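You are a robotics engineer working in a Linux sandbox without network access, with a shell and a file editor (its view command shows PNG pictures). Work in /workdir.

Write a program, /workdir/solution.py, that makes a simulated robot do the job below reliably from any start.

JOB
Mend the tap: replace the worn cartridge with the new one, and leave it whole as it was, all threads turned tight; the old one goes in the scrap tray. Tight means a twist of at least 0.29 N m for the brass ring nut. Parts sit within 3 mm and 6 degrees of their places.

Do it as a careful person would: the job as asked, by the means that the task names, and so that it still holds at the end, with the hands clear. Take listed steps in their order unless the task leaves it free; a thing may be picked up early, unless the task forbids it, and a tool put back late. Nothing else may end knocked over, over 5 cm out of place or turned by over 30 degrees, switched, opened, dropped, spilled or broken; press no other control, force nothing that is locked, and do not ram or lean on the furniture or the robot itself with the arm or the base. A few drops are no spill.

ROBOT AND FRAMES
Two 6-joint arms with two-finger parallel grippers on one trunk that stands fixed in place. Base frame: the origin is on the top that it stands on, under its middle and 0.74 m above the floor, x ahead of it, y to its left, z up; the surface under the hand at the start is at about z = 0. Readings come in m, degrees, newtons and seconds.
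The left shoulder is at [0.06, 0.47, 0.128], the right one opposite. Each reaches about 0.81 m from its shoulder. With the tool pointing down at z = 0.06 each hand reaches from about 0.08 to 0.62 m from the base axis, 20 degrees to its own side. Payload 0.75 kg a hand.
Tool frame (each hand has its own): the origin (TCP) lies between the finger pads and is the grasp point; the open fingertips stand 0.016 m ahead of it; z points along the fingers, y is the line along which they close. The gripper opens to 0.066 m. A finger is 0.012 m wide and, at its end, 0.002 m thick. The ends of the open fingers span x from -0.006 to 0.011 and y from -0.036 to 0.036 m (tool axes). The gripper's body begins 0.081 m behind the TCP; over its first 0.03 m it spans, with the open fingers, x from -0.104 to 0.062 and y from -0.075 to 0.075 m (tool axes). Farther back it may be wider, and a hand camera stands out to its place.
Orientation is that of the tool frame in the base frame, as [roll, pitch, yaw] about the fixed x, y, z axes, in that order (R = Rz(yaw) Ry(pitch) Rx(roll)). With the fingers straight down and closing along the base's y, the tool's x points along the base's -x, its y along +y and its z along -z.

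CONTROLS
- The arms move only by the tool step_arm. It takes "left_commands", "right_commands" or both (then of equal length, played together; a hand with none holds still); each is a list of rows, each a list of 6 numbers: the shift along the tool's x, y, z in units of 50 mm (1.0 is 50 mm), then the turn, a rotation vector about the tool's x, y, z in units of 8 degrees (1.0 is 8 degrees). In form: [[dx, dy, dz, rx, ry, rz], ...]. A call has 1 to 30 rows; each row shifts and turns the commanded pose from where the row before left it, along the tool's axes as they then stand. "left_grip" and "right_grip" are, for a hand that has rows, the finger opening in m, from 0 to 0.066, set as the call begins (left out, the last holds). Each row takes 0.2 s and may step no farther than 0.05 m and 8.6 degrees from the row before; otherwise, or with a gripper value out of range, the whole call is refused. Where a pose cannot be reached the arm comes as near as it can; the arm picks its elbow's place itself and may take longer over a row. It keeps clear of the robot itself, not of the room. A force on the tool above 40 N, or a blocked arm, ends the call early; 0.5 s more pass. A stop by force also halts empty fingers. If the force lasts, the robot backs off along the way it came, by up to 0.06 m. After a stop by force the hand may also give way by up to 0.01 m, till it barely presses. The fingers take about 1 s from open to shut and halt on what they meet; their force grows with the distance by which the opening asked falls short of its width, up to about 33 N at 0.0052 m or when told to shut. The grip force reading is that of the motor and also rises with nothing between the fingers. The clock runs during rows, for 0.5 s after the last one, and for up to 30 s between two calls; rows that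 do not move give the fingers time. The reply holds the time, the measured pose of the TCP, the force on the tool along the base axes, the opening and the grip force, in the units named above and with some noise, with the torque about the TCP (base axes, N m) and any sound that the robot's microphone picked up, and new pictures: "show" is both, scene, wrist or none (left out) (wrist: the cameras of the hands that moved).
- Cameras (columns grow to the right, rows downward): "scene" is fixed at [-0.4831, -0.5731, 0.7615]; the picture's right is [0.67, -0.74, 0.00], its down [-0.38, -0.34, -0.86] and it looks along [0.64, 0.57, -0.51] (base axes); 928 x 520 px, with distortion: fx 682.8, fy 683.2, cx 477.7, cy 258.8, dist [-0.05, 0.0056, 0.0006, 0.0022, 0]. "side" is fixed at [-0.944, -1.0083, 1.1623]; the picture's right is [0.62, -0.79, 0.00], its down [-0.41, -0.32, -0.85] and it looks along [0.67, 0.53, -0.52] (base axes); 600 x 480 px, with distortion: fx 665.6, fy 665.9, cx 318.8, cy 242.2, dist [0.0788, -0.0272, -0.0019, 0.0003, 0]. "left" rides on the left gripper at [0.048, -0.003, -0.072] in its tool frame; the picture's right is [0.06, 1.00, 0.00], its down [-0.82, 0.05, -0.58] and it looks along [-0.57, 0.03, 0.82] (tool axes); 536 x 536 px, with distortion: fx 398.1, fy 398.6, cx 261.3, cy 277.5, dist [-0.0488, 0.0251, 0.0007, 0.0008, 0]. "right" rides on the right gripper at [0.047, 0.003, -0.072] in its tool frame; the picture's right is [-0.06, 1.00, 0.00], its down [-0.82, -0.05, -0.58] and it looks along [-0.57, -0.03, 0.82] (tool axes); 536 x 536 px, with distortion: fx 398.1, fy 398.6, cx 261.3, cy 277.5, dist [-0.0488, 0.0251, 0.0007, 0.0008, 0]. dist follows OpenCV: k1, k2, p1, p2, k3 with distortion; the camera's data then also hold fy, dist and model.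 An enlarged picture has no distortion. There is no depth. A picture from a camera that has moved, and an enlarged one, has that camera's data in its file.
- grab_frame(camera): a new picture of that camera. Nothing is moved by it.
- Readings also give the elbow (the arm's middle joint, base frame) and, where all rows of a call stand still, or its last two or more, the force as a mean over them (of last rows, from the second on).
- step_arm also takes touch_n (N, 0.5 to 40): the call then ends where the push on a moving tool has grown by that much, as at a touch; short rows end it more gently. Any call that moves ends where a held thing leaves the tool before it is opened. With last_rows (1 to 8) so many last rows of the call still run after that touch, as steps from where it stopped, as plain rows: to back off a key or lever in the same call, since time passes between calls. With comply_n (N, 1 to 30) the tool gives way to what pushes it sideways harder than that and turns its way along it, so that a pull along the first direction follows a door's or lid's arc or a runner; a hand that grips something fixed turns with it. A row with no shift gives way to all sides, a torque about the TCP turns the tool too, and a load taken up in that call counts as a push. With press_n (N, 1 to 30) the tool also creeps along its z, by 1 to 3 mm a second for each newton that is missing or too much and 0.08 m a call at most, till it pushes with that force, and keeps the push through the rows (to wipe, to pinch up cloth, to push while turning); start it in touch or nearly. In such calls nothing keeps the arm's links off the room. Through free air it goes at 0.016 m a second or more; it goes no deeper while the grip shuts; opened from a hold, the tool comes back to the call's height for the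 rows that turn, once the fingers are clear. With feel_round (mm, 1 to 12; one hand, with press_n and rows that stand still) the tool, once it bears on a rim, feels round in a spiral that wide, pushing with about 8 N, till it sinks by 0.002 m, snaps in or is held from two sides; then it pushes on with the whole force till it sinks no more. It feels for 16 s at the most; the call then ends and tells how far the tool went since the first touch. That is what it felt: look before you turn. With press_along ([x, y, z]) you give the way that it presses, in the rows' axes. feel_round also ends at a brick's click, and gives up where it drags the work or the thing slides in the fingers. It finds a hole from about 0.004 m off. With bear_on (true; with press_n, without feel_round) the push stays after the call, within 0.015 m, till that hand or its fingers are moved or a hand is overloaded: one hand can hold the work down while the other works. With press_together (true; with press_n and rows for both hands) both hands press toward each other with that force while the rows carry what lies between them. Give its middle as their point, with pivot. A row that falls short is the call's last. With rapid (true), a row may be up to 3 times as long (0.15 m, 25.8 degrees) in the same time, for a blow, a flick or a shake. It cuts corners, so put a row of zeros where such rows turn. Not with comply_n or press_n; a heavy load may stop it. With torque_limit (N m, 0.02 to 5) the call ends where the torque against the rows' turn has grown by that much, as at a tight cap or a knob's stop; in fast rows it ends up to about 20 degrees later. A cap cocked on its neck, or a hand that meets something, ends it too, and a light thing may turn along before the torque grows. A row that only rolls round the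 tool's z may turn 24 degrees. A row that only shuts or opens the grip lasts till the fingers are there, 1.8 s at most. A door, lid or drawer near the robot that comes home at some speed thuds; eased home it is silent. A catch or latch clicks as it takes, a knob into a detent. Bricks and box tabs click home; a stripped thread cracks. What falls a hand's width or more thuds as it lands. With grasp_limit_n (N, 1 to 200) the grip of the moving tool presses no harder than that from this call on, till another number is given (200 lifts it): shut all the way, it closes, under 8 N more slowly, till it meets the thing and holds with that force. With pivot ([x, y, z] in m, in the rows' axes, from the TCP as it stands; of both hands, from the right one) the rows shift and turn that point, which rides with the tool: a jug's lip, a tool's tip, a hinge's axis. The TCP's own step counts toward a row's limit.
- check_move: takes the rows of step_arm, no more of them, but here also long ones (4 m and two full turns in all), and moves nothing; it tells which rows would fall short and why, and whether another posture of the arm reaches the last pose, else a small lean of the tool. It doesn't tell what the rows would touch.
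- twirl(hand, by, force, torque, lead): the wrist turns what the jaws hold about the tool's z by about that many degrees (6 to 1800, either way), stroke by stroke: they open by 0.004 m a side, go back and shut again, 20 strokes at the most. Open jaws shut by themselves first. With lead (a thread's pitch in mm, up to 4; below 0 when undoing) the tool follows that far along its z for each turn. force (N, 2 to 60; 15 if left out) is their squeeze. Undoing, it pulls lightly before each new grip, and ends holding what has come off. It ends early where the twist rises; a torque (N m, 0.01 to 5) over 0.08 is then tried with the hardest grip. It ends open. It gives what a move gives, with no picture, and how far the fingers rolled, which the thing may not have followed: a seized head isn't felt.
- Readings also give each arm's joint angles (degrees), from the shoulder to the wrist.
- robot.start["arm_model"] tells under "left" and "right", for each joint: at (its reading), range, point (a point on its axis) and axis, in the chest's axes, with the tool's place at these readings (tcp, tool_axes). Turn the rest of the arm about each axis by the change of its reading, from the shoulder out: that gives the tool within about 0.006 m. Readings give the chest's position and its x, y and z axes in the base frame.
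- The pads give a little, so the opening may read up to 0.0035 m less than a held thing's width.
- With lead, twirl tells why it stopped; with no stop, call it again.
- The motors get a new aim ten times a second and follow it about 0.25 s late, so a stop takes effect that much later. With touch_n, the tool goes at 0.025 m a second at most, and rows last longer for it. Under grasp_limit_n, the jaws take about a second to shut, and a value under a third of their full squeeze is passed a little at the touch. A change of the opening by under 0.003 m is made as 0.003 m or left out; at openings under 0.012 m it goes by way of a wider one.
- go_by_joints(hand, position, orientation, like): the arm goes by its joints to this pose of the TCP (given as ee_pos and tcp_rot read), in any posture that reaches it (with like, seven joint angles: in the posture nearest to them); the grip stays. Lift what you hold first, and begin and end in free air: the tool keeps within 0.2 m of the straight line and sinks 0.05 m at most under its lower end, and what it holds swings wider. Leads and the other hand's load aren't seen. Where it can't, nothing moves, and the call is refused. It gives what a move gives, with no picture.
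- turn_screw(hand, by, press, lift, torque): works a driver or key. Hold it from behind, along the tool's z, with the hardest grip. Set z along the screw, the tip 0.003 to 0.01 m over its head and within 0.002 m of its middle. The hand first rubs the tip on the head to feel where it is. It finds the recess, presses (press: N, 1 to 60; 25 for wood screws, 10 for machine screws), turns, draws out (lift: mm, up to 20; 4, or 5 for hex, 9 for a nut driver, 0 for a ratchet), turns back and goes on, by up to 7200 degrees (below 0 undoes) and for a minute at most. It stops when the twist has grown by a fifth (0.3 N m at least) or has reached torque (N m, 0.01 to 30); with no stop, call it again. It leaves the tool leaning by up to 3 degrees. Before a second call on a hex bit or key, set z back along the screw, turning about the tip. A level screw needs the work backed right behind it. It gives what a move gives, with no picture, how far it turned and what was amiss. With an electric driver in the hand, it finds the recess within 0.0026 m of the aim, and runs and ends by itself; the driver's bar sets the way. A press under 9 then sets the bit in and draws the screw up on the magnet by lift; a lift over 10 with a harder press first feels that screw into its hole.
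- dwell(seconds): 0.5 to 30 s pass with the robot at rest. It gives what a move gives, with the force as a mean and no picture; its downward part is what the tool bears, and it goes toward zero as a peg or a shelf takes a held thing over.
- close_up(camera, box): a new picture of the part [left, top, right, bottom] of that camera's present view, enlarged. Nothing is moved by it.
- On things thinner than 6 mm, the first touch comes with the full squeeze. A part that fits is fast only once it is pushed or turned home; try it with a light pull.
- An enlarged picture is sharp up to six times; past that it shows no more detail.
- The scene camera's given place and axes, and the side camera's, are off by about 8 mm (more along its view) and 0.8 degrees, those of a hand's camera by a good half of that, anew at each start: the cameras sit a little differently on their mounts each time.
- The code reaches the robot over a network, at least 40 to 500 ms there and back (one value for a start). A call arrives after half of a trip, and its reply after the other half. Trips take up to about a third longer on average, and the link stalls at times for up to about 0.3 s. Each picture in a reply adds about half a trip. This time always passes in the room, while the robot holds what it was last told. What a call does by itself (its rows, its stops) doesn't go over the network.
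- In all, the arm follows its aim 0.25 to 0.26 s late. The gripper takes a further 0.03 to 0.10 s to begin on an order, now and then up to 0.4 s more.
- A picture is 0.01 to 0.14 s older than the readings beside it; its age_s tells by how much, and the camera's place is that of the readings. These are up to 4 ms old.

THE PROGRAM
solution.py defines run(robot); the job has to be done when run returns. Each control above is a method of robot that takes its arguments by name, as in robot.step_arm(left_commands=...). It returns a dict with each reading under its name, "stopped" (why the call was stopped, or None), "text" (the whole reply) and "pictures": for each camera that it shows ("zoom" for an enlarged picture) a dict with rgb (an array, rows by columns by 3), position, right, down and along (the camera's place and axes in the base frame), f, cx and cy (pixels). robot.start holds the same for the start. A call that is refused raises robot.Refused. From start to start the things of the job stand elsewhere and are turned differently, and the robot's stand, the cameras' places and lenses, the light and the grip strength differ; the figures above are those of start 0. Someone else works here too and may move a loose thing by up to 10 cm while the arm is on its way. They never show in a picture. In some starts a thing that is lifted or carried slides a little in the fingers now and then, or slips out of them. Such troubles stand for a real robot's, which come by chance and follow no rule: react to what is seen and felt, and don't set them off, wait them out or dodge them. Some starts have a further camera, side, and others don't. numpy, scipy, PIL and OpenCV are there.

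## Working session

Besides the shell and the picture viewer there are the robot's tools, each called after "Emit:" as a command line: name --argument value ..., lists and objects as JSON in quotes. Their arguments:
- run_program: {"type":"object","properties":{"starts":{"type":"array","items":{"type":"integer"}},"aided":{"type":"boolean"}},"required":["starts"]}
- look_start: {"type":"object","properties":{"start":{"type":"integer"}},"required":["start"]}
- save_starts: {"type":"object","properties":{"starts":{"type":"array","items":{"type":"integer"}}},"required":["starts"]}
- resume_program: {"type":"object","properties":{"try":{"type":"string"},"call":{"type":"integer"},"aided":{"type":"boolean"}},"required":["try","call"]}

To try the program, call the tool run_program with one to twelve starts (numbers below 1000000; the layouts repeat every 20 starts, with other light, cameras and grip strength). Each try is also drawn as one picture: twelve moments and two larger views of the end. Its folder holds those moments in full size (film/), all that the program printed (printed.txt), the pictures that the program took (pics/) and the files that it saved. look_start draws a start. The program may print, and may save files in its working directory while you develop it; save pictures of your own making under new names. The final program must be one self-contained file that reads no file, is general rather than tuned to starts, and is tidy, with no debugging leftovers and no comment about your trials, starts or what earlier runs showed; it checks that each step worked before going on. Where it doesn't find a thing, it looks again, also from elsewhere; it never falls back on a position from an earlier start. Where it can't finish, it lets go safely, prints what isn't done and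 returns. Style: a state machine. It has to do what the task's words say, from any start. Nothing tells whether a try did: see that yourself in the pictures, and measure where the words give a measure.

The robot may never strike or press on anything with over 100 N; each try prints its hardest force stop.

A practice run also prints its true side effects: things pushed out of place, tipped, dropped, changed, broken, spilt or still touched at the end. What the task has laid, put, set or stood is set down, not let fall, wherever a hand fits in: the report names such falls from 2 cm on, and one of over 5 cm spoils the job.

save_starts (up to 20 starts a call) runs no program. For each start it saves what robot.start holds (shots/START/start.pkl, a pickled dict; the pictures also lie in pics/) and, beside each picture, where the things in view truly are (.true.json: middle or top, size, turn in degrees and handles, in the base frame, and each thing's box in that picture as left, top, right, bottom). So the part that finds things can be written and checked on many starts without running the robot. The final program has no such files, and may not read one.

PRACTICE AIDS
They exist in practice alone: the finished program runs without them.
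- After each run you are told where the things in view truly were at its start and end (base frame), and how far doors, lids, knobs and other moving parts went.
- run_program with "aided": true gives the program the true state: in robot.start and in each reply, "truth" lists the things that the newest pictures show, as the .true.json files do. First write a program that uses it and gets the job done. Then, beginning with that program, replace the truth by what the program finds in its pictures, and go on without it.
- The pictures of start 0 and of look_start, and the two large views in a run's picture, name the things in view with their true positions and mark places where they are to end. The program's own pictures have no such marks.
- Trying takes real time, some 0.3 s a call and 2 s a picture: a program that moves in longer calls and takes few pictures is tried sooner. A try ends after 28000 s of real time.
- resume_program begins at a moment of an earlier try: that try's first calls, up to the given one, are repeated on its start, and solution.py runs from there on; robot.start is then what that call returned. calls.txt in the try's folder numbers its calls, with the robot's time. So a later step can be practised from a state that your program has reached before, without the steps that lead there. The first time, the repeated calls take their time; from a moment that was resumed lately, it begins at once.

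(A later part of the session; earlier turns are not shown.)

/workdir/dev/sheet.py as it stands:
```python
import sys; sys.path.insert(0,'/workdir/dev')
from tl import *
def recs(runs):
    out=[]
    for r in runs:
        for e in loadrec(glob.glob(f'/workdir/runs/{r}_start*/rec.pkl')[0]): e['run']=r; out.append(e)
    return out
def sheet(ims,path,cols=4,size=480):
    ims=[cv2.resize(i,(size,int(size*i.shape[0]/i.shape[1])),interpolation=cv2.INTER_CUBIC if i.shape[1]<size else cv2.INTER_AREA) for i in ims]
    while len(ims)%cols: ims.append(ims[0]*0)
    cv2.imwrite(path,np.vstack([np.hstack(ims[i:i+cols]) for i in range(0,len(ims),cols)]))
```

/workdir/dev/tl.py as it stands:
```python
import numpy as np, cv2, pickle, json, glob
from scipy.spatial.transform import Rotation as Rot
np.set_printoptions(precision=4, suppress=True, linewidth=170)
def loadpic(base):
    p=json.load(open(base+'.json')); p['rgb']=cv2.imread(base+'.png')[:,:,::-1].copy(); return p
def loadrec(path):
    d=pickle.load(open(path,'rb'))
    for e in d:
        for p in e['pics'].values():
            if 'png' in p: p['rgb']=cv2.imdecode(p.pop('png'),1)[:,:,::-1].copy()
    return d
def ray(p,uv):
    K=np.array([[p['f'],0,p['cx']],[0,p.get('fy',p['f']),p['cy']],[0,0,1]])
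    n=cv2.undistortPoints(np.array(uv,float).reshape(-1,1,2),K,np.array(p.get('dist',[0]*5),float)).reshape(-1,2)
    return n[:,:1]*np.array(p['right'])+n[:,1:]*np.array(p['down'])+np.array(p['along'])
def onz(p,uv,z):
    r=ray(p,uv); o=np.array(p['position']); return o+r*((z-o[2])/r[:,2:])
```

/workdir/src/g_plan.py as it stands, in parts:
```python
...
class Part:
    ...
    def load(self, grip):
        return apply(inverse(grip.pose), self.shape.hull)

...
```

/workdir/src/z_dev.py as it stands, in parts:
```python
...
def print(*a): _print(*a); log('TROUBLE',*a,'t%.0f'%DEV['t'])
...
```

```bash
cd /workdir; cat src/j_job.py
```

```text
# ---------------------------------------------------------------- the job

NUT_PITCH = 0.00133
NUT_TWIST = 0.48        # N m beyond the wrist's own friction; the job asks for 0.29
LEAST_NUT_TWIST = 0.36


class Mender(Scout):
    """The state machine: each state does one step, checks it and names the next state."""

    TRIES, VISITS = 4, 14   # how often a state may fail, and come up at all, for one part
    REMEDIES = {"press_home": "take_off", "screw_on": "unscrew", "tighten": "screw_on"}

    def __init__(self, robot):
        super().__init__(robot)
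        waists = ((0.022, 0.034), (0.047, 0.0226))
        self.old = Part("worn cartridge", 0.082, 0.025, 0.056, 0.0226, waists)
        self.new = Part("new cartridge", 0.082, 0.025, 0.056, 0.0226, waists, prod=0.027, ledge=0.037)
        self.nut = Part("ring nut", 0.103, 0.004, 0.019, 0.048, [(0.011, 0.048)], ends=0.018)
        self.lever = Part("lever", 0.140, 0.002, 0.023, 0.0473, prod=0.028)
        self.build = [self.new, self.nut, Part("white ring", 0.123, 0.0, 0.0178, 0.0408, [(0.0065, 0.0408)], ends=0.015),
                      Part("dome", 0.100, 0.002, 0.032, 0.053, [(0.019, 0.053)], ends=0.02, prod=0.032), self.lever,
                      Part("button", 0.160, 0.002, 0.0255, 0.0203, [(0.012, 0.0203)], ends=0.0, prod=0.012)]
        self.stack = [self.old] + self.build[1:]    # what is on the tap, from the bottom up
        self.worker = None      # the arm that works at the tap
        self.part = None        # the part in hand, or next in line
        self.failed = None      # the state that last failed

    def run(self):
        state, visits, failures = "look_round", Counter(), Counter()
        while state != "done":
            key = (state, self.part)
            visits[key] += 1
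            if visits[key] > self.VISITS or failures[key] >= self.TRIES:
                state = "give_up"
            try:
                state = getattr(self, state)()
            except Trouble as trouble:
                print(f"{state}: {trouble}")
                failures[key] += 1
                self.failed, state = state, "recover" if self.part else "look_round"

    # ------------------------------------------------------------ where things are

    def seat(self, part):
        return self.tap @ upright(UP * part.seat, part.yaw)

    def put(self, part, pose):
        part.pose, part.grip = pose, None
        self.room.set_part(part)

    def place_tap(self):
        self.room.set_tap(self.tap)
        for part in self.stack:
            self.put(part, self.seat(part))

    def on_tap(self):
        return ["tap"] + [part.name for part in self.stack]

    def stack_top(self):
        return max([COLLAR_TOP] + [part.seat + part.shape.height for part in self.stack if part is not self.part])

    def over_tap(self, pose):
        return apart(pose, self.tap) < 0.045 and pose[2, 3] > 0.07

    def scrapped(self):
        """Whether the worn cartridge lies in the tray."""
        if self.tray is None or self.old in self.stack or self.old.grip:
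            return False
        corners = apply(inverse(self.tray) @ self.old.pose, self.old.shape.hull)
        return (abs(corners[:, :2]) < TRAY[:2]).all() and corners[:, 2].min() < TRAY[2] - 0.01

    def next_part(self):
        """The part whose turn it is, or None when all is done."""
        if self.old in self.stack:
            return self.stack[-1]
        if not self.scrapped():
            return self.old
        return next((part for part in self.build if part not in self.stack), None)

    def planner(self):
        arms = sorted(self.arms, key=lambda arm: arm is not self.worker)
        return Planner(self.room, self.part, arms, self.tap, self.tray if self.part is self.old else None)

    # ------------------------------------------------------------ states: taking stock

    def look_round(self):
        self.sweep_table()
        return "find_tap"

    def find_tap(self):
        """Go over each red spot that may be the tap's button, until the whole tap shows below it."""
        spots = [(tap_under(view, point, YAWS, 0)[0], point) for view in self.views()
                 for point in view.buttons() if self.in_reach(point)]
        for point in [point for _, point in sorted(spots, key=lambda spot: -spot[0])][:5] + self.tiles():
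            arm = self.use(self.nearest(point))
            view = self.look_at(np.r_[point[:2], 0.1], SAFE_HEIGHT - 0.1, 0.05)
            for button in view.buttons() if view else []:
                score, tap = tap_under(view, button, span(175 * DEG, 9 * DEG), 8 * DEG)
                fit = Fit(view, tap_outline, tap, spread_of(0.01, 3 * DEG), reaches=(6, 4, 2.5, 2))
                if score > 0.5 and fit.share > 0.6 and arm.found_mount is not None:
                    self.survey = Survey(self.arms, upright(button, yaw_of(fit.pose)))
                    self.survey.add(arm, view, fit)
                    return "calibrate"
        raise Trouble("the tap is not found")

    def calibrate(self):
        """Look at the tap from several sides with each hand, until each sees it where it expects it."""
        self.worker = min(self.arms,
                          key=lambda arm: norm(arm.chain.shoulder - self.tap[:3, 3]) - 0.05 * (arm is self.arm))
        rounds = ((0, 0.21, 0.05), (-55, 0.16, 0.04), (0, 0.15, 0.08), (55, 0.16, 0.04), (0, 0.19, 0.17),
                  (0, 0.12, 0.26), (0, 0.14, 0.03))
        closer = ((110, 0.14, 0.02), (55, 0.125, 0), (-55, 0.125, 0), (-110, 0.14, 0.02), (0, 0.12, 0))
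        for arm in sorted(self.arms, key=lambda arm: arm is not self.worker):
            self.use(arm)
            seen = [self.sight_tap(*each) for each in (rounds + closer if arm is self.worker else rounds)]
            if arm is self.worker and (sum(miss < 0.05 for miss in seen) < 5 or min(seen[-3:]) > 0.0015):
                raise Trouble("the hand does not see the tap where it should")
        return "take_stock"

    def sight_tap(self, roll, distance, back):
        """Add one sight of the tap; returns how far its top was from where it was expected."""
        self.place_tap()
        view = self.look_at(self.tap[:3, 3] + UP * 0.1, distance, back, rolls=(roll,))
        if view is None or self.arm.found_mount is None:
            return np.inf
        top, doubt = apply(self.tap, UP * BUTTON_TOP), self.survey.doubt(self.arm)
        starts = [self.tap] + [tap_under(view, button, yaw_of(self.tap) + span(24 * DEG, 6 * DEG), 8 * DEG)[1]
                               for button in view.buttons() if norm(button - top) < 0.07]
        fit = max((Fit(view, tap_outline, self.tap, 4 * doubt, start, reaches=(8, 5, 3, 2)) for start in starts),
                  key=lambda fit: fit.share)
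        if fit.share < 0.6:
            return np.inf
        self.survey.add(self.arm, view, fit)
        return norm((apply(fit.pose, UP * BUTTON_TOP) - top)[:2])

    def take_stock(self):
        """Chart the leaflet and the bare table, find the tray and the new cartridge, and note how the lever stands."""
        self.place_tap()
        leaflet, score = find_leaflet(self.views(fixed=False))
        if score > 0.2:
            self.room.set_leaflet(leaflet)
        self.room.chart(self.views(), self.tap)
        for point in self.glimpses(self.trays)[:1]:
            self.tray = upright(point)
        for point in self.glimpses(lambda view: view.blobs(view.coloured(BLUE), 0.028, 0.04))[:1]:
            self.put(self.new, upright(point))
        self.seek_tray()
        self.put(self.new, self.seek(self.new))
        self.lever.yaw = self.lever_yaw(span(60 * DEG, 0.5 * DEG))
        self.place_tap()
        return "plan"

    def lever_yaw(self, yaws):
        """How the lever on the tap is turned, seen from above it."""
        arm, seat = self.use(self.worker), self.tap @ frame(UP * self.lever.seat)
        rolls = [wrap(yaw_of(seat) + side - arm.chain.bearing(seat[:3, 3])) / DEG for side in (np.pi, 2.4, -2.4)]
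        view = self.look_at(seat[:3, 3] + UP * 0.02, 0.1, 0.0, rolls)
        if view is None:
            raise Trouble("the hand cannot look at the lever")
        _, pose = search(view, self.lever.shape.seen_in(seat, seat), seat @ nudges(yaw=yaws), nudges(), 0.001)
        return wrap(yaw_of(pose) - yaw_of(seat))

    def plan(self):
        self.part, self.failed = self.next_part(), None
        if self.part is None:
            return "finish"
        if self.part in self.stack:
            return "unscrew" if self.part is self.nut else "take_off"
        return "pick_up"

    # ------------------------------------------------------------ holding parts

    def come_round(self, tool):
        """Bring the open fingers round the part."""
        arm = self.arm
        arm.settle(backed(tool, 0.02), 0.001)
        arm.move(tool, stride=0.005)
        arm.settle(tool)
        arm.relax()

    def clasp(self, tool, grip):
        """Shut the fingers on the part that the tool pose was meant for, and check by its width that they have it."""
        arm, part = self.arm, self.part
        arm.grip(0.0)
        if abs(arm.width - grip.width) > 0.003:
            raise Trouble(f"the fingers do not have the {part.name}")
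        offset = apply(inverse(tool), arm.pose[:3, 3]) * [1, 0, 1]
        part.grip = part.taken = Grip(grip.pose @ frame(offset), grip.width)
        arm.load = part.load(part.grip)
        self.room.solids.pop(part.name, None)

    def held_pose(self):
        return self.arm.pose @ inverse(self.part.grip.pose)

    def lift(self):
        """Raise the held part clear of what it lay on; off the tap it is drawn by feel."""
        arm, part = self.arm, self.part
        tool, rise = arm.pose, 0.03
        if self.over_tap(self.held_pose()):
            foot = part.shape.lowest(self.held_pose())
            if foot < part.seat + part.bite + 0.004:
                if arm.push(raised(tool, part.seat + part.bite + 0.006 - foot), 25) > 0.002:
                    raise Trouble(f"the {part.name} does not come off")
                arm.ease(tool)
            rise = self.stack_top() + 0.014 - foot
        if part in self.stack:
            self.stack.remove(part)
        arm.move(arm.chain.drawn_in(raised(tool, max(rise, 0.0))), stride=0.007)

    def gauge(self):
        """See how the part now sits in the fingers; says whether it has slid."""
        arm, part = self.arm, self.part
        if arm.width < 0.002:
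            raise Trouble(f"the {part.name} has left the fingers")
        share, pose, slid = find_held(arm.look(), part.shape, arm.pose, arm.pose @ inverse(part.taken.pose))
        if share < SEEN:
            return False
        part.grip = Grip(inverse(pose) @ arm.pose, part.grip.width)
        part.taken = part.grip if slid else part.taken
        arm.load = part.load(part.grip)
        return slid

    def let_go(self, pose):
        """Open the fingers round the part, which stays at that pose, and back clear of it."""
        arm, part, grip = self.arm, self.part, self.part.grip
        arm.grip(grip.opening)
        arm.load = NO_POINTS
        self.put(part, pose)
        arm.move(backed(arm.pose, part.hover(grip)), stride=0.008)

    # ------------------------------------------------------------ states: taking the tap apart

    def stance(self, tools, opening, load=NO_POINTS):
        """The best of these tool poses at the tap."""
        tool = self.room.best(self.use(self.worker), tools, opening, load, skip=self.on_tap())
        if tool is None:
            raise Trouble(f"the hand cannot get at the {self.part.name} on the tap")
        return tool

    def take_off(self):
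        part, grip = self.part, self.part.straight
        tool = self.stance(part.tools(part.pose, grip), grip.opening)
        height = max(self.stack_top() + TIP + 0.014, tool[2, 3] + part.hover(grip))
        self.room.travel(self.arm, at_height(tool, height), grip.opening)
        self.come_round(tool)
        self.clasp(tool, grip)
        self.lift()
        self.gauge()
        return "lay_down"

    def stroke(self):
        """The widest range of headings in which the hand can turn the nut."""
        headings = self.worker.chain.bearing(self.tap[:3, 3]) + span(110 * DEG, 10 * DEG)
        tools = [hand_down(apply(self.seat(self.nut), UP * self.nut.grasp), heading) for heading in headings]
        best, clear = [], []
        for heading, gap in zip(headings, self.room.clearances(self.worker, tools, OPEN, skip=self.on_tap())):
            clear = clear + [heading] if gap > 0.008 else []
            best = max(best, clear, key=len)
        if len(best) < 7:
            raise Trouble("there is no room to turn the ring nut")
        return best[0], best[-1]

    def nut_tool(self, heading):
        return hand_down(self.nut.pose[:3, 3] + UP * self.nut.grasp, heading)

    def take_nut(self, heading):
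        """Take hold of the nut on the tap; returns the tool's pose."""
        arm, tool = self.use(self.worker), self.nut_tool(heading)
        if norm(arm.pose[:3, 3] - tool[:3, 3]) < 0.008:
            arm.grip(OPEN)
            arm.move(tool)
            arm.settle(tool, 0.0008)
            arm.relax()
        else:
            self.room.travel(arm, at_height(tool, self.stack_top() + TIP + 0.014), OPEN)
            self.come_round(tool)
        self.clasp(tool, self.nut.straight)
        return tool

    def turn_nut(self, angle, pace, limit):
        """Turn the held nut; returns how far it went and whether the twist grew by `limit`, which ends that."""
        arm, nut = self.arm, self.nut
        before = arm.q[5]
        stopped = arm.spin(angle, pace, torque_limit=limit)
        turned = arm.chain.sense * (arm.q[5] - before)
        height = nut.pose[2, 3] + NUT_PITCH * turned / (2 * np.pi)
        nut.pose = at_height(self.tap, np.clip(height, nut.seat, nut.seat + nut.bite))
        return abs(turned), stopped

    def unscrew(self):
        """Undo the nut stroke by stroke, trying it with a light pull after each."""
        low, high = self.stroke()
        for _ in range(int(2200 * DEG / (high - low))):
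            self.take_nut(low)
            if self.turn_nut(15 * DEG, 3 * DEG, 1.5)[1] or self.turn_nut(high - low - 15 * DEG, 8 * DEG, 1.5)[1]:
                raise Trouble("the ring nut does not turn")
            tool = self.nut_tool(high)
            if self.arm.push(raised(tool, 0.008), 8) < 0.002:
                self.arm.ease(tool)
                self.lift()
                self.gauge()
                return "lay_down"
            self.arm.relax()
        raise Trouble("the ring nut does not come off")

    # ------------------------------------------------------------ states: parts on the table

    def find(self):
        self.put(self.part, self.seek(self.part))
        return "pick_up" if self.over_tap(self.part.pose) else "plan"

    def fit_to_go_on(self):
        """Whether the held part is due on the tap, and is held from straight above by the worker."""
        part = self.part
        return part is self.next_part() and part is not self.old and self.arm is self.worker \
            and part.grip.pose[2, 2] < -np.cos(9 * DEG) and abs(self.arm.width - part.straight.width) < 0.003 \
            and norm(step_of(inverse(part.straight.pose) @ part.grip.pose)[:3]) < 0.008 \
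            and (part is not self.lever or part.grip.pose[1, 1] < -0.9)

    def pick_up(self):
        part = self.part
        arm, grip, tool = self.planner().way(due=part is self.next_part())
        hover = part.hover(grip)
        self.room.travel(self.use(arm), backed(tool, hover + 0.02), grip.opening)
        for doubt in (0.02, 0.004):
            fit, pose = find_part(arm.look(), part.shape, tool @ inverse(grip.pose), doubt)
            if fit.share < SEEN:
                return "find"
            self.put(part, pose)
            tool = pose @ grip.pose
            arm.settle(backed(tool, hover), 0.0015)
        self.come_round(tool)
        self.clasp(tool, grip)
        self.lift()
        self.gauge()
        return "put_on" if self.fit_to_go_on() else "lay_down"

    def place_for(self):
        """The tool pose that sets the held part down: in the tray if it belongs there and the hand gets there."""
        arm, part = self.arm, self.part
        if part is self.old and self.planner().into_tray(arm, part.grip) is not None:
            self.seek_tray()
            tool = self.planner().into_tray(arm, part.grip)
            if tool is not None:
                return raised(tool, -0.006)
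        tool = self.planner().setting(arm, part.grip)
        if tool is None:
            raise Trouble(f"there is no place for the {part.name}")
        return tool

    def lay_down(self):
        arm, part = self.arm, self.part
        tool = self.place_for()
        pose = tool @ inverse(part.grip.pose)
        self.room.travel(arm, raised(tool, 0.045 if part is self.old else 0.025))
        if self.gauge():
            return "lay_down"
        tool = pose @ part.grip.pose
        arm.settle(raised(tool, 0.014), 0.002)
        if not 0.001 < arm.push(raised(tool, -0.02), 3, stride=0.0025) < 0.031:
            self.room.rule_out(pose[:3, 3])
            raise Trouble(f"the {part.name} does not meet the table where it should")
        arm.relax()
        part.stops.append(pose)
        doubtful = self.failed or tilt_of(pose) > DEG or lean_of(tool) > 9 * DEG
        self.let_go(frame(self.held_pose()[:3, 3], pose[:3, :3]))
        if doubtful or find_part(arm.look(), part.shape, part.pose, 0.004)[0].share < SEEN:
            return "find"
        if part is self.old and self.scrapped():
            self.seek_tray()
        return "plan"

    # ------------------------------------------------------------ states: building the tap up

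    def put_on(self):
        """Lower the held part onto the tap until it rests on its seat, its thread or its catch."""
        arm, part = self.arm, self.part
        tool = self.stance(part.tools(self.seat(part), part.grip), part.grip.opening, arm.load)
        seat = tool @ inverse(part.grip.pose)
        self.room.travel(arm, at_height(seat, self.stack_top() + 0.014) @ part.grip.pose)
        for x, y in ((0, 0), (1, 0), (-1, 0), (0, 1), (0, -1)):
            self.gauge()
            if not self.fit_to_go_on():
                return "lay_down"
            tool = seat @ frame([0.0015 * x, 0.0015 * y, 0]) @ part.grip.pose
            arm.settle(raised(tool, self.stack_top() + 0.007 - part.seat), 0.0005, part.grasp)
            arm.heard = ""
            arm.push(raised(tool, -0.005), 7)
            if self.held_pose()[2, 3] < part.seat + part.bite + 0.0028:
                break
            arm.ease(tool)
            arm.move(raised(tool, self.stack_top() + 0.012 - part.seat), stride=0.005)
        else:
            raise Trouble(f"the {part.name} does not go on")
        if part.prod:
            arm.push(raised(tool, -0.005), 18, "snap", 0.002)
        arm.ease(tool)
        self.stack.append(part)
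        if part is self.nut:
            part.pose = raised(self.seat(part), part.bite)
            return "screw_on"
        self.let_go(self.seat(part))
        return "press_home" if part.prod and "snap" not in arm.heard else "plan"

    def press_home(self):
        """Press on the part's top with the fingertips until it snaps in or sits at its height."""
        part = self.part
        prod = hand_down(UP * (part.seat + part.ledge + TIP), 0) @ frame([-0.0034, 0, 0])
        tool = self.stance(round_about(self.tap[:3, 3], prod), part.prod)
        arm, clear = self.arm, raised(tool, part.bite + part.shape.height - part.ledge + 0.012)
        self.room.travel(arm, clear, part.prod)
        arm.settle(raised(tool, part.bite + 0.008))
        arm.push(raised(tool, -0.005), 27, "snap", 0.002)
        proud = arm.pose[2, 3] - tool[2, 3]
        arm.ease(tool)
        arm.move(clear, stride=0.008)
        if "snap" not in arm.heard and proud > 0.0012:
            raise Trouble(f"the {part.name} does not go home")
        return "plan"

    def screw_on(self):
        """Run the nut down its thread until the twist rises; if it does so early, the nut is cocked."""
        low, high = self.stroke()
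        for _ in range(int(1700 * DEG / (high - low)) + 2):
            tool = self.take_nut(high)
            self.arm.move(raised(tool, -0.002), force=2.0)
            angle, stopped = self.turn_nut(low - high, 4 * DEG, 0.15)
            if stopped and self.nut.pose[2, 3] < self.nut.seat + 0.4 * self.nut.bite:
                return "tighten"
            if stopped and angle < 20 * DEG:
                break
        raise Trouble("the ring nut does not run down its thread")

    def tighten(self):
        arm, nut = self.arm, self.nut
        low, high = self.stroke()
        nut.pose = self.seat(nut)
        tool = self.take_nut(min(high, (low + high) / 2 + 40 * DEG))
        arm.grip(OPEN)
        arm.spin(-6 * DEG, 2 * DEG, hold=2)
        friction, twist = abs(arm.twist), 0.0
        self.clasp(tool, nut.straight)
        for _ in range(40):
            arm.spin(-1.5 * DEG, 2 * DEG, hold=2)
            twist = max(twist, abs(arm.twist) - friction)
            if twist > NUT_TWIST:
                break
        arm.relax()
        self.let_go(self.seat(nut))
        if twist < LEAST_NUT_TWIST:
            raise Trouble("the ring nut does not get tight")
        return "plan"

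    # ------------------------------------------------------------ states: after a failed step, and the end

    def still_holds(self):
        """Whether the fingers carry the part; what else they have shut on at the tap belongs to the tap."""
        arm, part = self.arm, self.part
        if part.grip is None or part in self.stack:
            return False
        arm.grip(0.0)
        return abs(arm.width - part.grip.width) < 0.003 or arm.width > 0.002 and not self.over_tap(arm.pose)

    def recover(self):
        """Get the hand clear, with the part if it still has it, and go on from where the part now is."""
        arm, part = self.arm, self.part
        if self.still_holds():
            self.lift()
            return "lay_down"
        if part.grip:
            self.put(part, part.pose if part in self.stack else self.held_pose())
        arm.load = NO_POINTS
        if arm.pose[2, 3] < 0.25:
            arm.grip(min(OPEN, arm.width + 0.022))
            arm.move(arm.chain.drawn_in(backed(arm.pose, 0.07)), stride=0.008)
        return self.REMEDIES.get(self.failed, "plan") if part in self.stack else "find"

    def finish(self):
        for arm in self.arms:
            self.park(arm)
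        print("The tap is mended and the worn cartridge is in the scrap tray.")
        return "done"

    def give_up(self):
        """Set down what is held, take the hands away and say what is left to do."""
        with suppress(Trouble):
            state = self.recover() if self.part else None
            for _ in range(self.TRIES):
                state = self.lay_down() if state == "lay_down" else None
        for arm in self.arms:
            with suppress(Trouble):
                self.park(arm)
        undone = ["the worn cartridge is still in the tap"] * (self.old in self.stack)
        undone += ["the worn cartridge is not in the scrap tray"] * (not self.scrapped())
        undone += [f"the {part.name} is not on the tap" for part in self.build if part not in self.stack]
        undone += [f"the {part.name} may not be home" for part in self.stack if part is self.part]
        print("Not done: " + "; ".join(undone) + ".")
        return "done"


def run(robot):
    Mender(robot).run()
```

```bash
cd /workdir; sed -n 150,260p runs/026_start10/log.txt | grep -v "      step" | cut -c1-200
```

```text
== recover button t164 cpu15
    grip 0 -> 20.7 32.6
== lay_down button t167 cpu15
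  PLACE left [ 69.7 280.6  26.2] lean 0 (x-0.00 y+0.00) tilt 0 cpu16
    travel left [ -1.1 133.4  50.5] tilt[ 0. -0.] hd-45 t168
    held#35 0.33  d [-1.7 -0.1 -0.6] [ 0.  -0.1  0.1] tilt 0 [([0.067, 0.283, 0.037], 0.029, -45.0, 0)]
    settle [ -0.9 132.6  41.7] tilt[0.  0.3] hd-45 miss [ 1.  -0.3  1.5]
    push to 6.2 (3,) left 35.3 [ -0.8 132.6  41.5] tilt[ 0.1 -0.1] hd-45 F 33.2 held [ -0.4 132.   15.3] tilt[-0.1  0. ] hd135
TROUBLE lay_down: the button does not meet the table where it should t171
== recover button t171 cpu16
    grip 0 -> 20.7 32.7
== lay_down button t174 cpu16
  PLACE left [ 10.7 280.2  26.2] lean 0 (x-0.00 y+0.00) tilt 0 cpu16
    travel left [-60.5 132.6  48.9] tilt[-0.3 -0.1] hd-151 t180
    held#36 0.36  d [-1.4 -0.  -1.2] [-0.   0.   0.1] tilt 0 [([0.009, 0.282, 0.035], 0.027, -150.0, 0)]
    ! t182 stopped in row 3 (left hand): the force on the tool passed its limit at 44 N (the readings are from after the stop); the commanded pose is now the measured one ['stopped in row 3 (left hand
    FORGET [ 0.2 -0.5 -0.7  0.2  2.1  0.1] [104.5 -18.6 147.8  -0.3  51.4 -43.5]
TROUBLE lay_down: the left arm was stopped: stopped in row 3 (left hand): the force on the tool passed its limit at 44 N (the readings are from after the stop); the commanded pose is now the measured 
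== recover button t182 cpu16
    grip 0 -> 20.7 32.6
== lay_down button t185 cpu16
  PLACE left [ 11.4 280.7  24. ] lean 0 (x-0.00 y-0.00) tilt 0 cpu16
    travel left [-59.6 133.5  48.8] tilt[0.1 0.3] hd-150 t187
    held#37 0.38  d [-1.4 -0.  -1.2] [-0.   0.   0.1] tilt 0 [([0.01, 0.283, 0.035], 0.027, -150.0, 0)]
    ! t190 stopped in row 2 (left hand): the force on the tool passed its limit at 44 N (the readings are from after the stop); the commanded pose is now the measured one ['stopped in row 2 (left hand
    FORGET [-0.1  0.8  0.6 -0.1 -0.6 -0.2] [104.9 -18.2 147.6  -0.4  51.7 -42.8]
TROUBLE lay_down: the left arm was stopped: stopped in row 2 (left hand): the force on the tool passed its limit at 44 N (the readings are from after the stop); the commanded pose is now the measured 
== recover button t190 cpu17
    grip 0 -> 20.7 33.4
== give_up button t193 cpu17
== recover button t193 cpu17
    grip 0 -> 20.7 33.5
== lay_down button t196 cpu17
  PLACE left [ 11.4 280.7  24. ] lean 0 (x-0.00 y-0.00) tilt 0 cpu17
    travel left [-60.5 133.4  47.7] tilt[0.1 0.3] hd-150 t198
    held#38 0.56 SLID d [-4.5  0.3  4.9] [-0.  12.  -0.2] tilt 12 [([0.009, 0.283, 0.034], 0.026, -150.0, 0)]
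== lay_down button t198 cpu17
  PLACE left [114.8 300.5  28.5] lean 12 (x-0.21 y+0.00) tilt 0 cpu17
    travel left [ 42.6 151.8  55.6] tilt[ 6.1 10. ] hd59 t208
    held#39 0.50  d [ 0.4 -0.1 -0.7] [0.  0.1 0.3] tilt 0 [([0.112, 0.303, 0.042], 0.032, 60.0, 12)]
    ! t209 None ['heard: pop']
    settle [ 44.2 153.3  44.4] tilt[ 6.4 10.4] hd60 miss [0.7 0.4 2.5]
    ! t212 stopped in row 3 (left hand): the force on the tool passed its limit at 40 N (the readings are from after the stop); the commanded pose is now the measured one ['stopped in row 3 (left hand
    FORGET [ 0.2  0.4  0.4 -0.1 -0.2  0.3] [ 80.6 -15.3 145.7  -9.4  60.3 148.5]
    travel left [231.5 320.2 330.1] tilt[-0.1  0.2] hd-0 t219
TROUBLE Not done: the worn cartridge is still in the tap; the worn cartridge is not in the scrap tray; the new cartridge is not on the tap; the button is not on the tap. t219
```

```bash
cd /workdir; python3 - <<'E'
import pickle,numpy as np
s=pickle.load(open('shots/10/start.pkl','rb'))
print(s['arm_model']['left'])
E
cat shots/10/pics/*scene*.true.json | head -c 3000
```

```text
{'at': [8.88, -9.57, 0.01, 88.65, -0.04, 101.69, 8.88], 'range': [[-175.0, 175.0], [-104.0, 70.0], [0.0, 0.0], [2.0, 178.0], [-175.0, 175.0], [-105.0, 126.0], [-175.0, 175.0]], 'point': [[0.06, 0.47, -0.048], [0.06, 0.47, 0.0], [0.06, 0.47, 0.0], [0.0687, 0.4686, 0.3058], [0.2628, 0.4383, 0.3436], [0.3598, 0.4232, 0.3626], [0.3584, 0.4235, 0.2578]], 'axis': [[0.0, 0.0, -1.0], [0.1543, 0.988, 0.0], [0.0, 0.0, 0.0], [0.1543, 0.988, 0.0], [-0.9701, 0.1515, -0.1894], [0.1542, 0.988, 0.0007], [0.0132, -0.0027, 0.9999]], 'slides': [False, False, False, False, False, False, False], 'tcp': [0.3572, 0.4237, 0.1628], 'tool_axes': [[-0.9999, -0.001, 0.0124], [-0.001, 1.0, 0.0028], [-0.0124, 0.0027, -0.9999]]}
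{"time_s": 0.0, "things": [{"name": "new cartridge", "centre": [0.101, -0.023, 0.038], "size": [0.035, 0.035, 0.075], "yaw": 1.0, "tilt": 0, "foot_top_z": [0.0, 0.075], "box": [524, 267, 541, 303]}, {"name": "chrome dome", "centre": [0.07, 0.15, 0.12], "size": [0.055, 0.055, 0.039], "yaw": -90.0, "tilt": 0, "foot_top_z": [0.1, 0.139], "box": [492, 296, 527, 327]}, {"name": "tap lever", "centre": [0.033, 0.15, 0.157], "size": [0.048, 0.121, 0.034], "yaw": -90.0, "tilt": 0, "foot_top_z": [0.14, 0.174], "box": [495, 277, 571, 307]}, {"name": "red index button", "centre": [0.07, 0.15, 0.168], "size": [0.022, 0.022, 0.016], "yaw": -90.0, "tilt": 0, "foot_top_z": [0.16, 0.176], "box": [504, 276, 518, 289]}, {"name": "scrap tray", "top": [0.119, -0.186, 0.004], "size": [0.124, 0.104], "yaw": -54.0}, {"name": "tap leaflet", "centre": [0.29, 0.335, 0.133], "size": [0.42, 0.193, 0.265], "yaw": -101.0, "tilt": 0, "foot_top_z": [0.0, 0.265], "box": [152, 185, 464, 504]}]}
```

```bash
cd /workdir; ls runs/026_start10 runs/026_start10/film; cat runs/026_start10/printed.txt | cut -c1-400; sed -n 120,150p runs/026_start10/log.txt | cut -c1-220; cat dev/show.py
```

```text
runs/026_start10:
calls.txt
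film
film.png
log.txt
pics
printed.txt
rec.pkl
room.pkl
solution.py

runs/026_start10/film:
00_0s.png
01_15s.png
02_27s.png
03_46s.png
04_61s.png
05_86s.png
06_100s.png
07_128s.png
08_145s.png
09_171s.png
10_191s.png
11_219s.png
lay_down: the left arm was stopped: stopped in row 3 (left hand): the force on the tool passed its limit at 47 N (the readings are from after the stop); the commanded pose is now the measured one
lay_down: the button does not meet the table where it should
lay_down: the left arm was stopped: stopped in row 3 (left hand): the force on the tool passed its limit at 44 N (the readings are from after the stop); the commanded pose is now the measured one
lay_down: the left arm was stopped: stopped in row 2 (left hand): the force on the tool passed its limit at 44 N (the readings are from after the stop); the commanded pose is now the measured one
Not done: the worn cartridge is still in the tap; the worn cartridge is not in the scrap tray; the new cartridge is not on the tap; the button is not on the tap.
    travel right [  24.8 -217.2  161.3] tilt[-0.1 -0.6] hd84 t117
    travel right [ -12.7 -192.9  167. ] tilt[-0.  -0.2] hd29 t120
  MADE OUT [29, 30, 31] 46 0.86 [104.9 -23.1  37.5] tilt 0 cpu 1 [([0.101, -0.023, 0.038], 0)]
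    travel right [ 220.9 -617.1  332.9] tilt[1.  0.8] hd0 t129
    travel left [  0.5  -1.3 256.4] tilt[0.7 0.4] hd-138 t134
  lever yaw -1.0 errors [array([-0.2,  0.4, -0.4,  0.4, -1. , -2.6, -0. ,  0. ,  0.2]), array([ 1.1,  0.9, -1.5, -1.6, -1.9,  0.7, -0.1, -0. ,  1.3])]
== take_off button t134 cpu15
    travel left [  0.5  -0.  210.9] tilt[ 0.1 -0.1] hd-90 t137
    settle [  0.2  -0.5 205.5] tilt[ 0.1 -0.1] hd-90 miss [ 0.2 -0.5  0. ]
    settle [  0.2   0.2 185.1] tilt[-0.1  0. ] hd-90 miss [ 0.2  0.2 -0.4]
    grip 0 -> 20.3 32.7
    ! t146 None ['heard: pop']
      step [  0.5   0.6 185.6] tilt[-0.2  0. ] hd-90 load -0.0 F -2.5 w20.3
    ! t147 None ['heard: snap, pop']
      step [  0.5   0.6 187.5] tilt[-0.2 -0.1] hd-90 load -1.0 F -4.5 w20.3
      step [  0.6   0.7 189.2] tilt[-0.2  0. ] hd-90 load -1.5 F -5.3 w20.3
      step [  0.8   0.4 192.4] tilt[-0.1  0.1] hd-90 load -2.3 F -5.0 w20.3
      step [  0.5   0.6 194.6] tilt[-0.1  0. ] hd-90 load -2.0 F -5.0 w20.3
    push to 193.2 (25,) left -1.4 [  0.5   0.6 194.6] tilt[-0.1  0. ] hd-90 F -5.0 held [  0.5   0.4 169.4] tilt[ 0.1 -0. ] hd90
      step [  0.3  -0.  194.7] tilt[-0.1 -0.2] hd-90 load 0.0 F -2.1 w20.3
      step [  0.2   0.1 194.6] tilt[-0.1 -0.2] hd-90 load 0.0 F -1.6 w20.3
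    held#33 0.68  d [-0.4 -0.1  0.6] [ 0.  -0.   0.1] tilt 0 [([0.07, 0.151, 0.188], 0.18, -90.0, 0)]
== lay_down button t155 cpu15
  PLACE left [ 69.7 280.5  25.8] lean 0 (x+0.00 y+0.00) tilt 0 cpu15
    travel left [ -1.4 132.1  50.8] tilt[-0.1 -0.1] hd-45 t159
    held#34 0.63  d [-0.5 -0.2  1. ] [0.  0.1 0.2] tilt 0 [([0.067, 0.281, 0.033], 0.025, -45.0, 1)]
    settle [ -0.8 131.3  41.6] tilt[ 0.1 -0.4] hd-45 miss [ 1.1 -1.6  1.4]
    ! t164 stopped in row 3 (left hand): the force on the tool passed its limit at 47 N (the readings are from after the stop); the commanded pose is now the measured one ['stopped in row 3 (left hand): the force on the 
    FORGET [-0.   0.6  0.4  0.2 -0.3  0. ] [ 87.1 -19.6 148.6  -0.5  51.5  44.5]
TROUBLE lay_down: the left arm was stopped: stopped in row 3 (left hand): the force on the tool passed its limit at 47 N (the readings are from after the stop); the commanded pose is now the measured one t164
== recover button t164 cpu15
# show.py RUN n1 n2 ... [-z] : hand pictures of a run with the fits drawn
import sys,glob,pickle
sys.path.insert(0,'/workdir/dev')
from tl import loadrec
from sheet import sheet
for f in ('a_geo','b_cam','c_arm','d_shapes'): exec(open(f'/workdir/src/{f}.py').read())
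def load(run): return loadrec(glob.glob(f'/workdir/runs/{run}*/rec.pkl')[0])
def V(e):
    v=View(e['pics']['p']); v.pose=e['tool']@e['mount']; hide_fingers(v,e['mount'],e['width']); return v
def draw(e,outline=None,pose=None,k=2):
    v=V(e); im=cv2.resize(v.rgb[:,:,::-1].astype(np.uint8),None,fx=k,fy=k,interpolation=cv2.INTER_CUBIC)
    for P,s in ([(pose,0)] if pose is not None else e.get('fits',[])[-1:]):
        o=outline or (SHAPES[e['part']].seen_in(P,P) if e['part'] else tap_outline)
        E=o(apply(inverse(P),v.pose[:3,3]))
        for p in v.pixels(apply(P,E.points)): cv2.circle(im,tuple(np.round((p+0.5)*k-0.5).astype(int)),2,(0,255,0),-1)
    cv2.putText(im,'%d %s %s %s'%(e['n'],e['state'],e['part'],['%.2f'%s for _,s in e.get('fits',[])]),(5,30),0,1,(0,255,255),2)
    return im
if __name__=='__main__':
    ims=[]; a=sys.argv[1:]; size=480; cols=4
    if a[0].startswith('-'): cols=int(a.pop(0)[1:]); size=min(1072,1920//cols)
    for x in a:
        if '_' in x or len(x)==3 and x[0]=='0' or x.endswith(':'): R=load(x.rstrip(':'))
        else: ims.append(draw(R[int(x)-1]))
    sheet(ims,'/tmp/a.png',cols=min(cols,len(ims)),size=size)
```

View /workdir/runs/026_start10/film/09_171s.png

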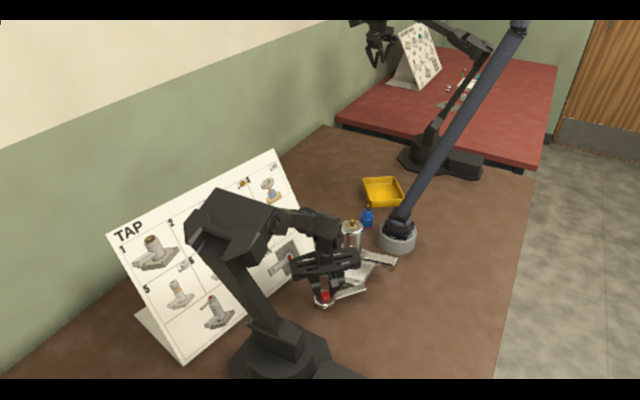

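View /workdir/runs/026_start10/film/10_191s.png

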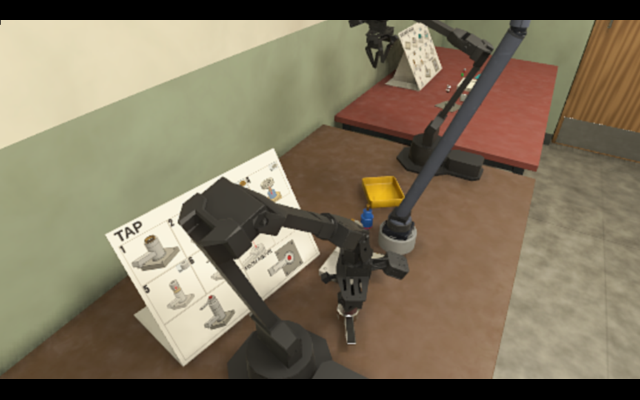

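```bash
cd /workdir; python3 dev/show.py -4 026_start10: 33 34 35 36 37 38 39; grep -v "      step" runs/026_start16/log.txt | sed -n '/== take_off button/,$p' | cut -c1-190 | head -70
```

```text
== take_off button t135 cpu14
    travel left [  1.5  -0.5 207.6] tilt[0.3 0.2] hd-90 t138
    settle [  0.7  -0.  204.5] tilt[0.  0.1] hd-90 miss [ 0.7 -0.  -1. ]
    settle [ -0.4  -0.3 185.1] tilt[0.1 0.1] hd-90 miss [-0.4 -0.3 -0.4]
    grip 0 -> 20.5 30.4
    ! t148 None ['heard: pop']
    push to 193.2 (25,) left 0.5 [  0.2  -0.5 192.7] tilt[ 0.3 -0.1] hd-90 F -3.2 held [  0.4   0.  167.5] tilt[-0.3  0.1] hd90
    held#33 1.00  d [ 0.3 -0.2 -0.1] [-0.  -0.3  0.2] tilt 1 [([0.07, 0.15, 0.188], 0.18, -90.0, 1)]
== lay_down button t156 cpu15
  PLACE left [110.1 261.   25. ] lean 0 (x+0.00 y-0.00) tilt 0 cpu15
    travel left [ 41.1 115.9  51.4] tilt[-0.1 -0.2] hd76 t164
    held#34 1.00  d [ 0.1 -0.1  0.6] [-0.   0.4 -0. ] tilt 1 [([0.111, 0.262, 0.035], 0.027, 76.0, 1)]
    settle [ 40.2 114.6  39.8] tilt[0.2 0.5] hd75 miss [ 0.9 -0.1  0. ]
    push to 5.7 (3,) left 18.4 [ 39.6 113.   24.1] tilt[ 0.3 -0.1] hd75 F 11.4 held [ 39.7 112.3  -1.6] tilt[-0.2  0.5] hd-105
    grip 42 -> 42.6 0.1
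    part#35 0.99 d [ 0.3 -1.7  1.8] [-0.  -0.   0.2] at [ 40.7 110.9   0.1] tilt[0. 0.] hd-105 tilt 0 [([0.111, 0.258, 0.008], 0.0, 75.0, 0)]
== take_off lever t179 cpu15
    travel left [ -4.7  -0.1 201. ] tilt[-0.3  0.4] hd179 t189
    settle [ -0.3  -0.3 183.5] tilt[-0.2 -0.1] hd179 miss [-0.3 -0.3  0.5]
    settle [ -0.2   0.5 163.5] tilt[-0.2  0.1] hd179 miss [-0.2  0.5  0.5]
    grip 0 -> 47.5 31.1
    ! t200 None ['heard: pop']
    push to 172.1 (25,) left -1.4 [ -0.2   0.1 173.5] tilt[-0.2  0.3] hd179 F -5.4 held [ -0.1   0.3 149.6] tilt[ 0.2 -0.3] hd-1
    held#36 0.77  d [-0.4 -0.1  1.1] [-0.   0.2 -0.6] tilt 0 [([0.033, 0.148, 0.188], 0.17, -90.0, 0)]
== lay_down lever t206 cpu16
  PLACE left [-12.  307.8  25.1] lean 0 (x-0.00 y-0.00) tilt 0 cpu16
    travel left [-81.8 163.   49.2] tilt[0.2 0.2] hd-135 t212
    held#37 0.77  d [-0.3 -0.1  1.4] [ 0.1  0.5 -0.7] tilt 1 [([-0.038, 0.284, 0.042], 0.025, -45.0, 0)]
    settle [-82.5 161.7  40.8] tilt[-0.5 -1. ] hd-136 miss [ 0.3 -0.2  1.5]
    ! t229 stopped in row 3 (left hand): the force on the tool passed its limit at 41 N (the readings are from after the stop); the commanded pose is now the measured one ['stopped in row 3 
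    FORGET [ 0.2  1.2  0.6 -0.2 -0.9  0.5] [114.1 -17.7 154.   -1.7  42.7 -23.4]
TROUBLE lay_down: the left arm was stopped: stopped in row 3 (left hand): the force on the tool passed its limit at 41 N (the readings are from after the stop); the commanded pose is now the
== recover lever t229 cpu16
    grip 0 -> 47.1 30.3
== lay_down lever t232 cpu16
  PLACE left [-12.  307.9  25.3] lean 0 (x-0.01 y+0.00) tilt 0 cpu16
    travel left [-81.7 161.5  48.3] tilt[-0.1 -0.1] hd-136 t234
    held#38 0.77 SLID d [ 2.1 -0.  -7.6] [ 0.2  2.3 -0.4] tilt 2 [([-0.037, 0.284, 0.05], 0.032, -46.0, 1)]
== lay_down lever t234 cpu16
TROUBLE lay_down: there is no place for the lever t234
== recover lever t234 cpu16
    grip 0 -> 47.1 30.8
== lay_down lever t237 cpu16
TROUBLE lay_down: there is no place for the lever t237
== recover lever t237 cpu16
    grip 0 -> 47.1 30.5
== lay_down lever t241 cpu16
TROUBLE lay_down: there is no place for the lever t241
== recover lever t241 cpu16
    grip 0 -> 47.1 30.4
== give_up lever t244 cpu16
== recover lever t244 cpu16
    grip 0 -> 47.1 30.5
== lay_down lever t247 cpu16
    travel left [230.3 325.4 328.6] tilt[-0.3  0.2] hd0 t256
TROUBLE Not done: the worn cartridge is still in the tap; the worn cartridge is not in the scrap tray; the new cartridge is not on the tap; the lever is not on the tap; the button is not on 
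```

View /tmp/a.png

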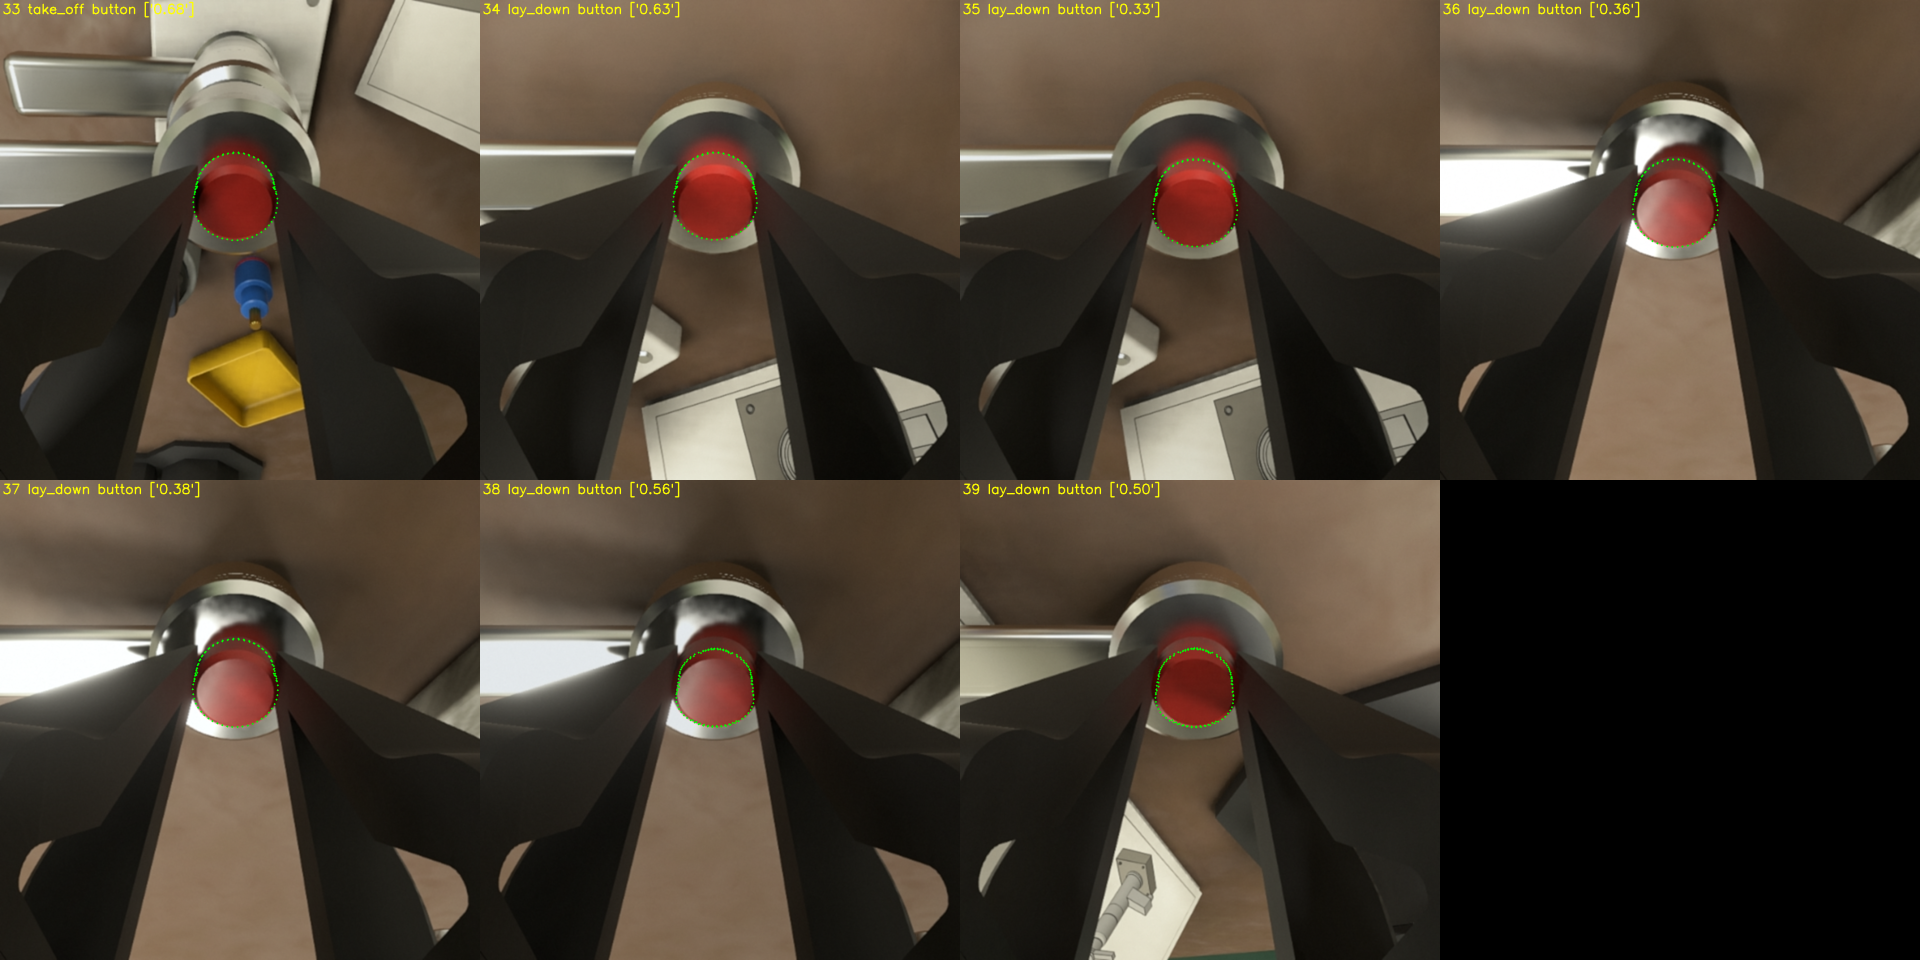

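```bash
cd /workdir; sed -n '/== lay_down lever t206/,/TROUBLE/p' runs/026_start16/log.txt | cut -c1-150; grep -h -A8 "== take_off button" runs/02[0-6]*/log.txt | grep -E "heard" | cut -c1-60 | sed 's/t[0-9]*//' | sort | uniq -c
```

```text
== lay_down lever t206 cpu16
  PLACE left [-12.  307.8  25.1] lean 0 (x-0.00 y-0.00) tilt 0 cpu16
    travel left [-81.8 163.   49.2] tilt[0.2 0.2] hd-135 t212
    held#37 0.77  d [-0.3 -0.1  1.4] [ 0.1  0.5 -0.7] tilt 1 [([-0.038, 0.284, 0.042], 0.025, -45.0, 0)]
    settle [-82.5 161.7  40.8] tilt[-0.5 -1. ] hd-136 miss [ 0.3 -0.2  1.5]
      step [-81.9 162.8  35.7] tilt[0.1 0.2] hd-135 load 0.0 F -0.5 w47.5
      step [-81.1 163.   31.4] tilt[-0.1 -0.1] hd-136 load 0.0 F 1.3 w47.5
      step [-81.  164.4  26.6] tilt[-0.  -0.1] hd-136 load 1.8 F 1.4 w47.5
      step [-81.2 163.8  23.1] tilt[0.1 0.3] hd-136 load 1.9 F 10.7 w47.5
      step [-81.5 162.9  22.5] tilt[-0.1 -0.2] hd-136 load 3.0 F 20.6 w47.5
      step [-81.8 162.9  21.5] tilt[-0.2 -0.4] hd-136 load 3.0 F 22.2 w47.1
      step [-82.  162.5  20.7] tilt[-0.3 -0.4] hd-136 load 3.0 F 21.9 w47.1
      step [-82.2 162.4  19.1] tilt[-0.3 -0.4] hd-136 load 3.0 F 22.5 w47.1
      step [-82.1 162.3  17.9] tilt[-0.3 -0.3] hd-136 load 3.0 F 22.4 w47.1
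      step [-82.5 162.2  16.6] tilt[-0.4 -0.5] hd-136 load 3.0 F 22.9 w47.1
      step [-82.3 162.3  15. ] tilt[-0.3 -0.3] hd-136 load 3.0 F 22.6 w47.1
      step [-82.4 162.4  14.4] tilt[-0.4 -0.3] hd-136 load 3.0 F 34.5 w47.1
    ! t229 stopped in row 3 (left hand): the force on the tool passed its limit at 41 N (the readings are from after the stop); the commanded pose is 
    FORGET [ 0.2  1.2  0.6 -0.2 -0.9  0.5] [114.1 -17.7 154.   -1.7  42.7 -23.4]
TROUBLE lay_down: the left arm was stopped: stopped in row 3 (left hand): the force on the tool passed its limit at 41 N (the readings are from after 
     32     !  None ['heard: pop']
      1     !  None ['heard: snap, pop']
```

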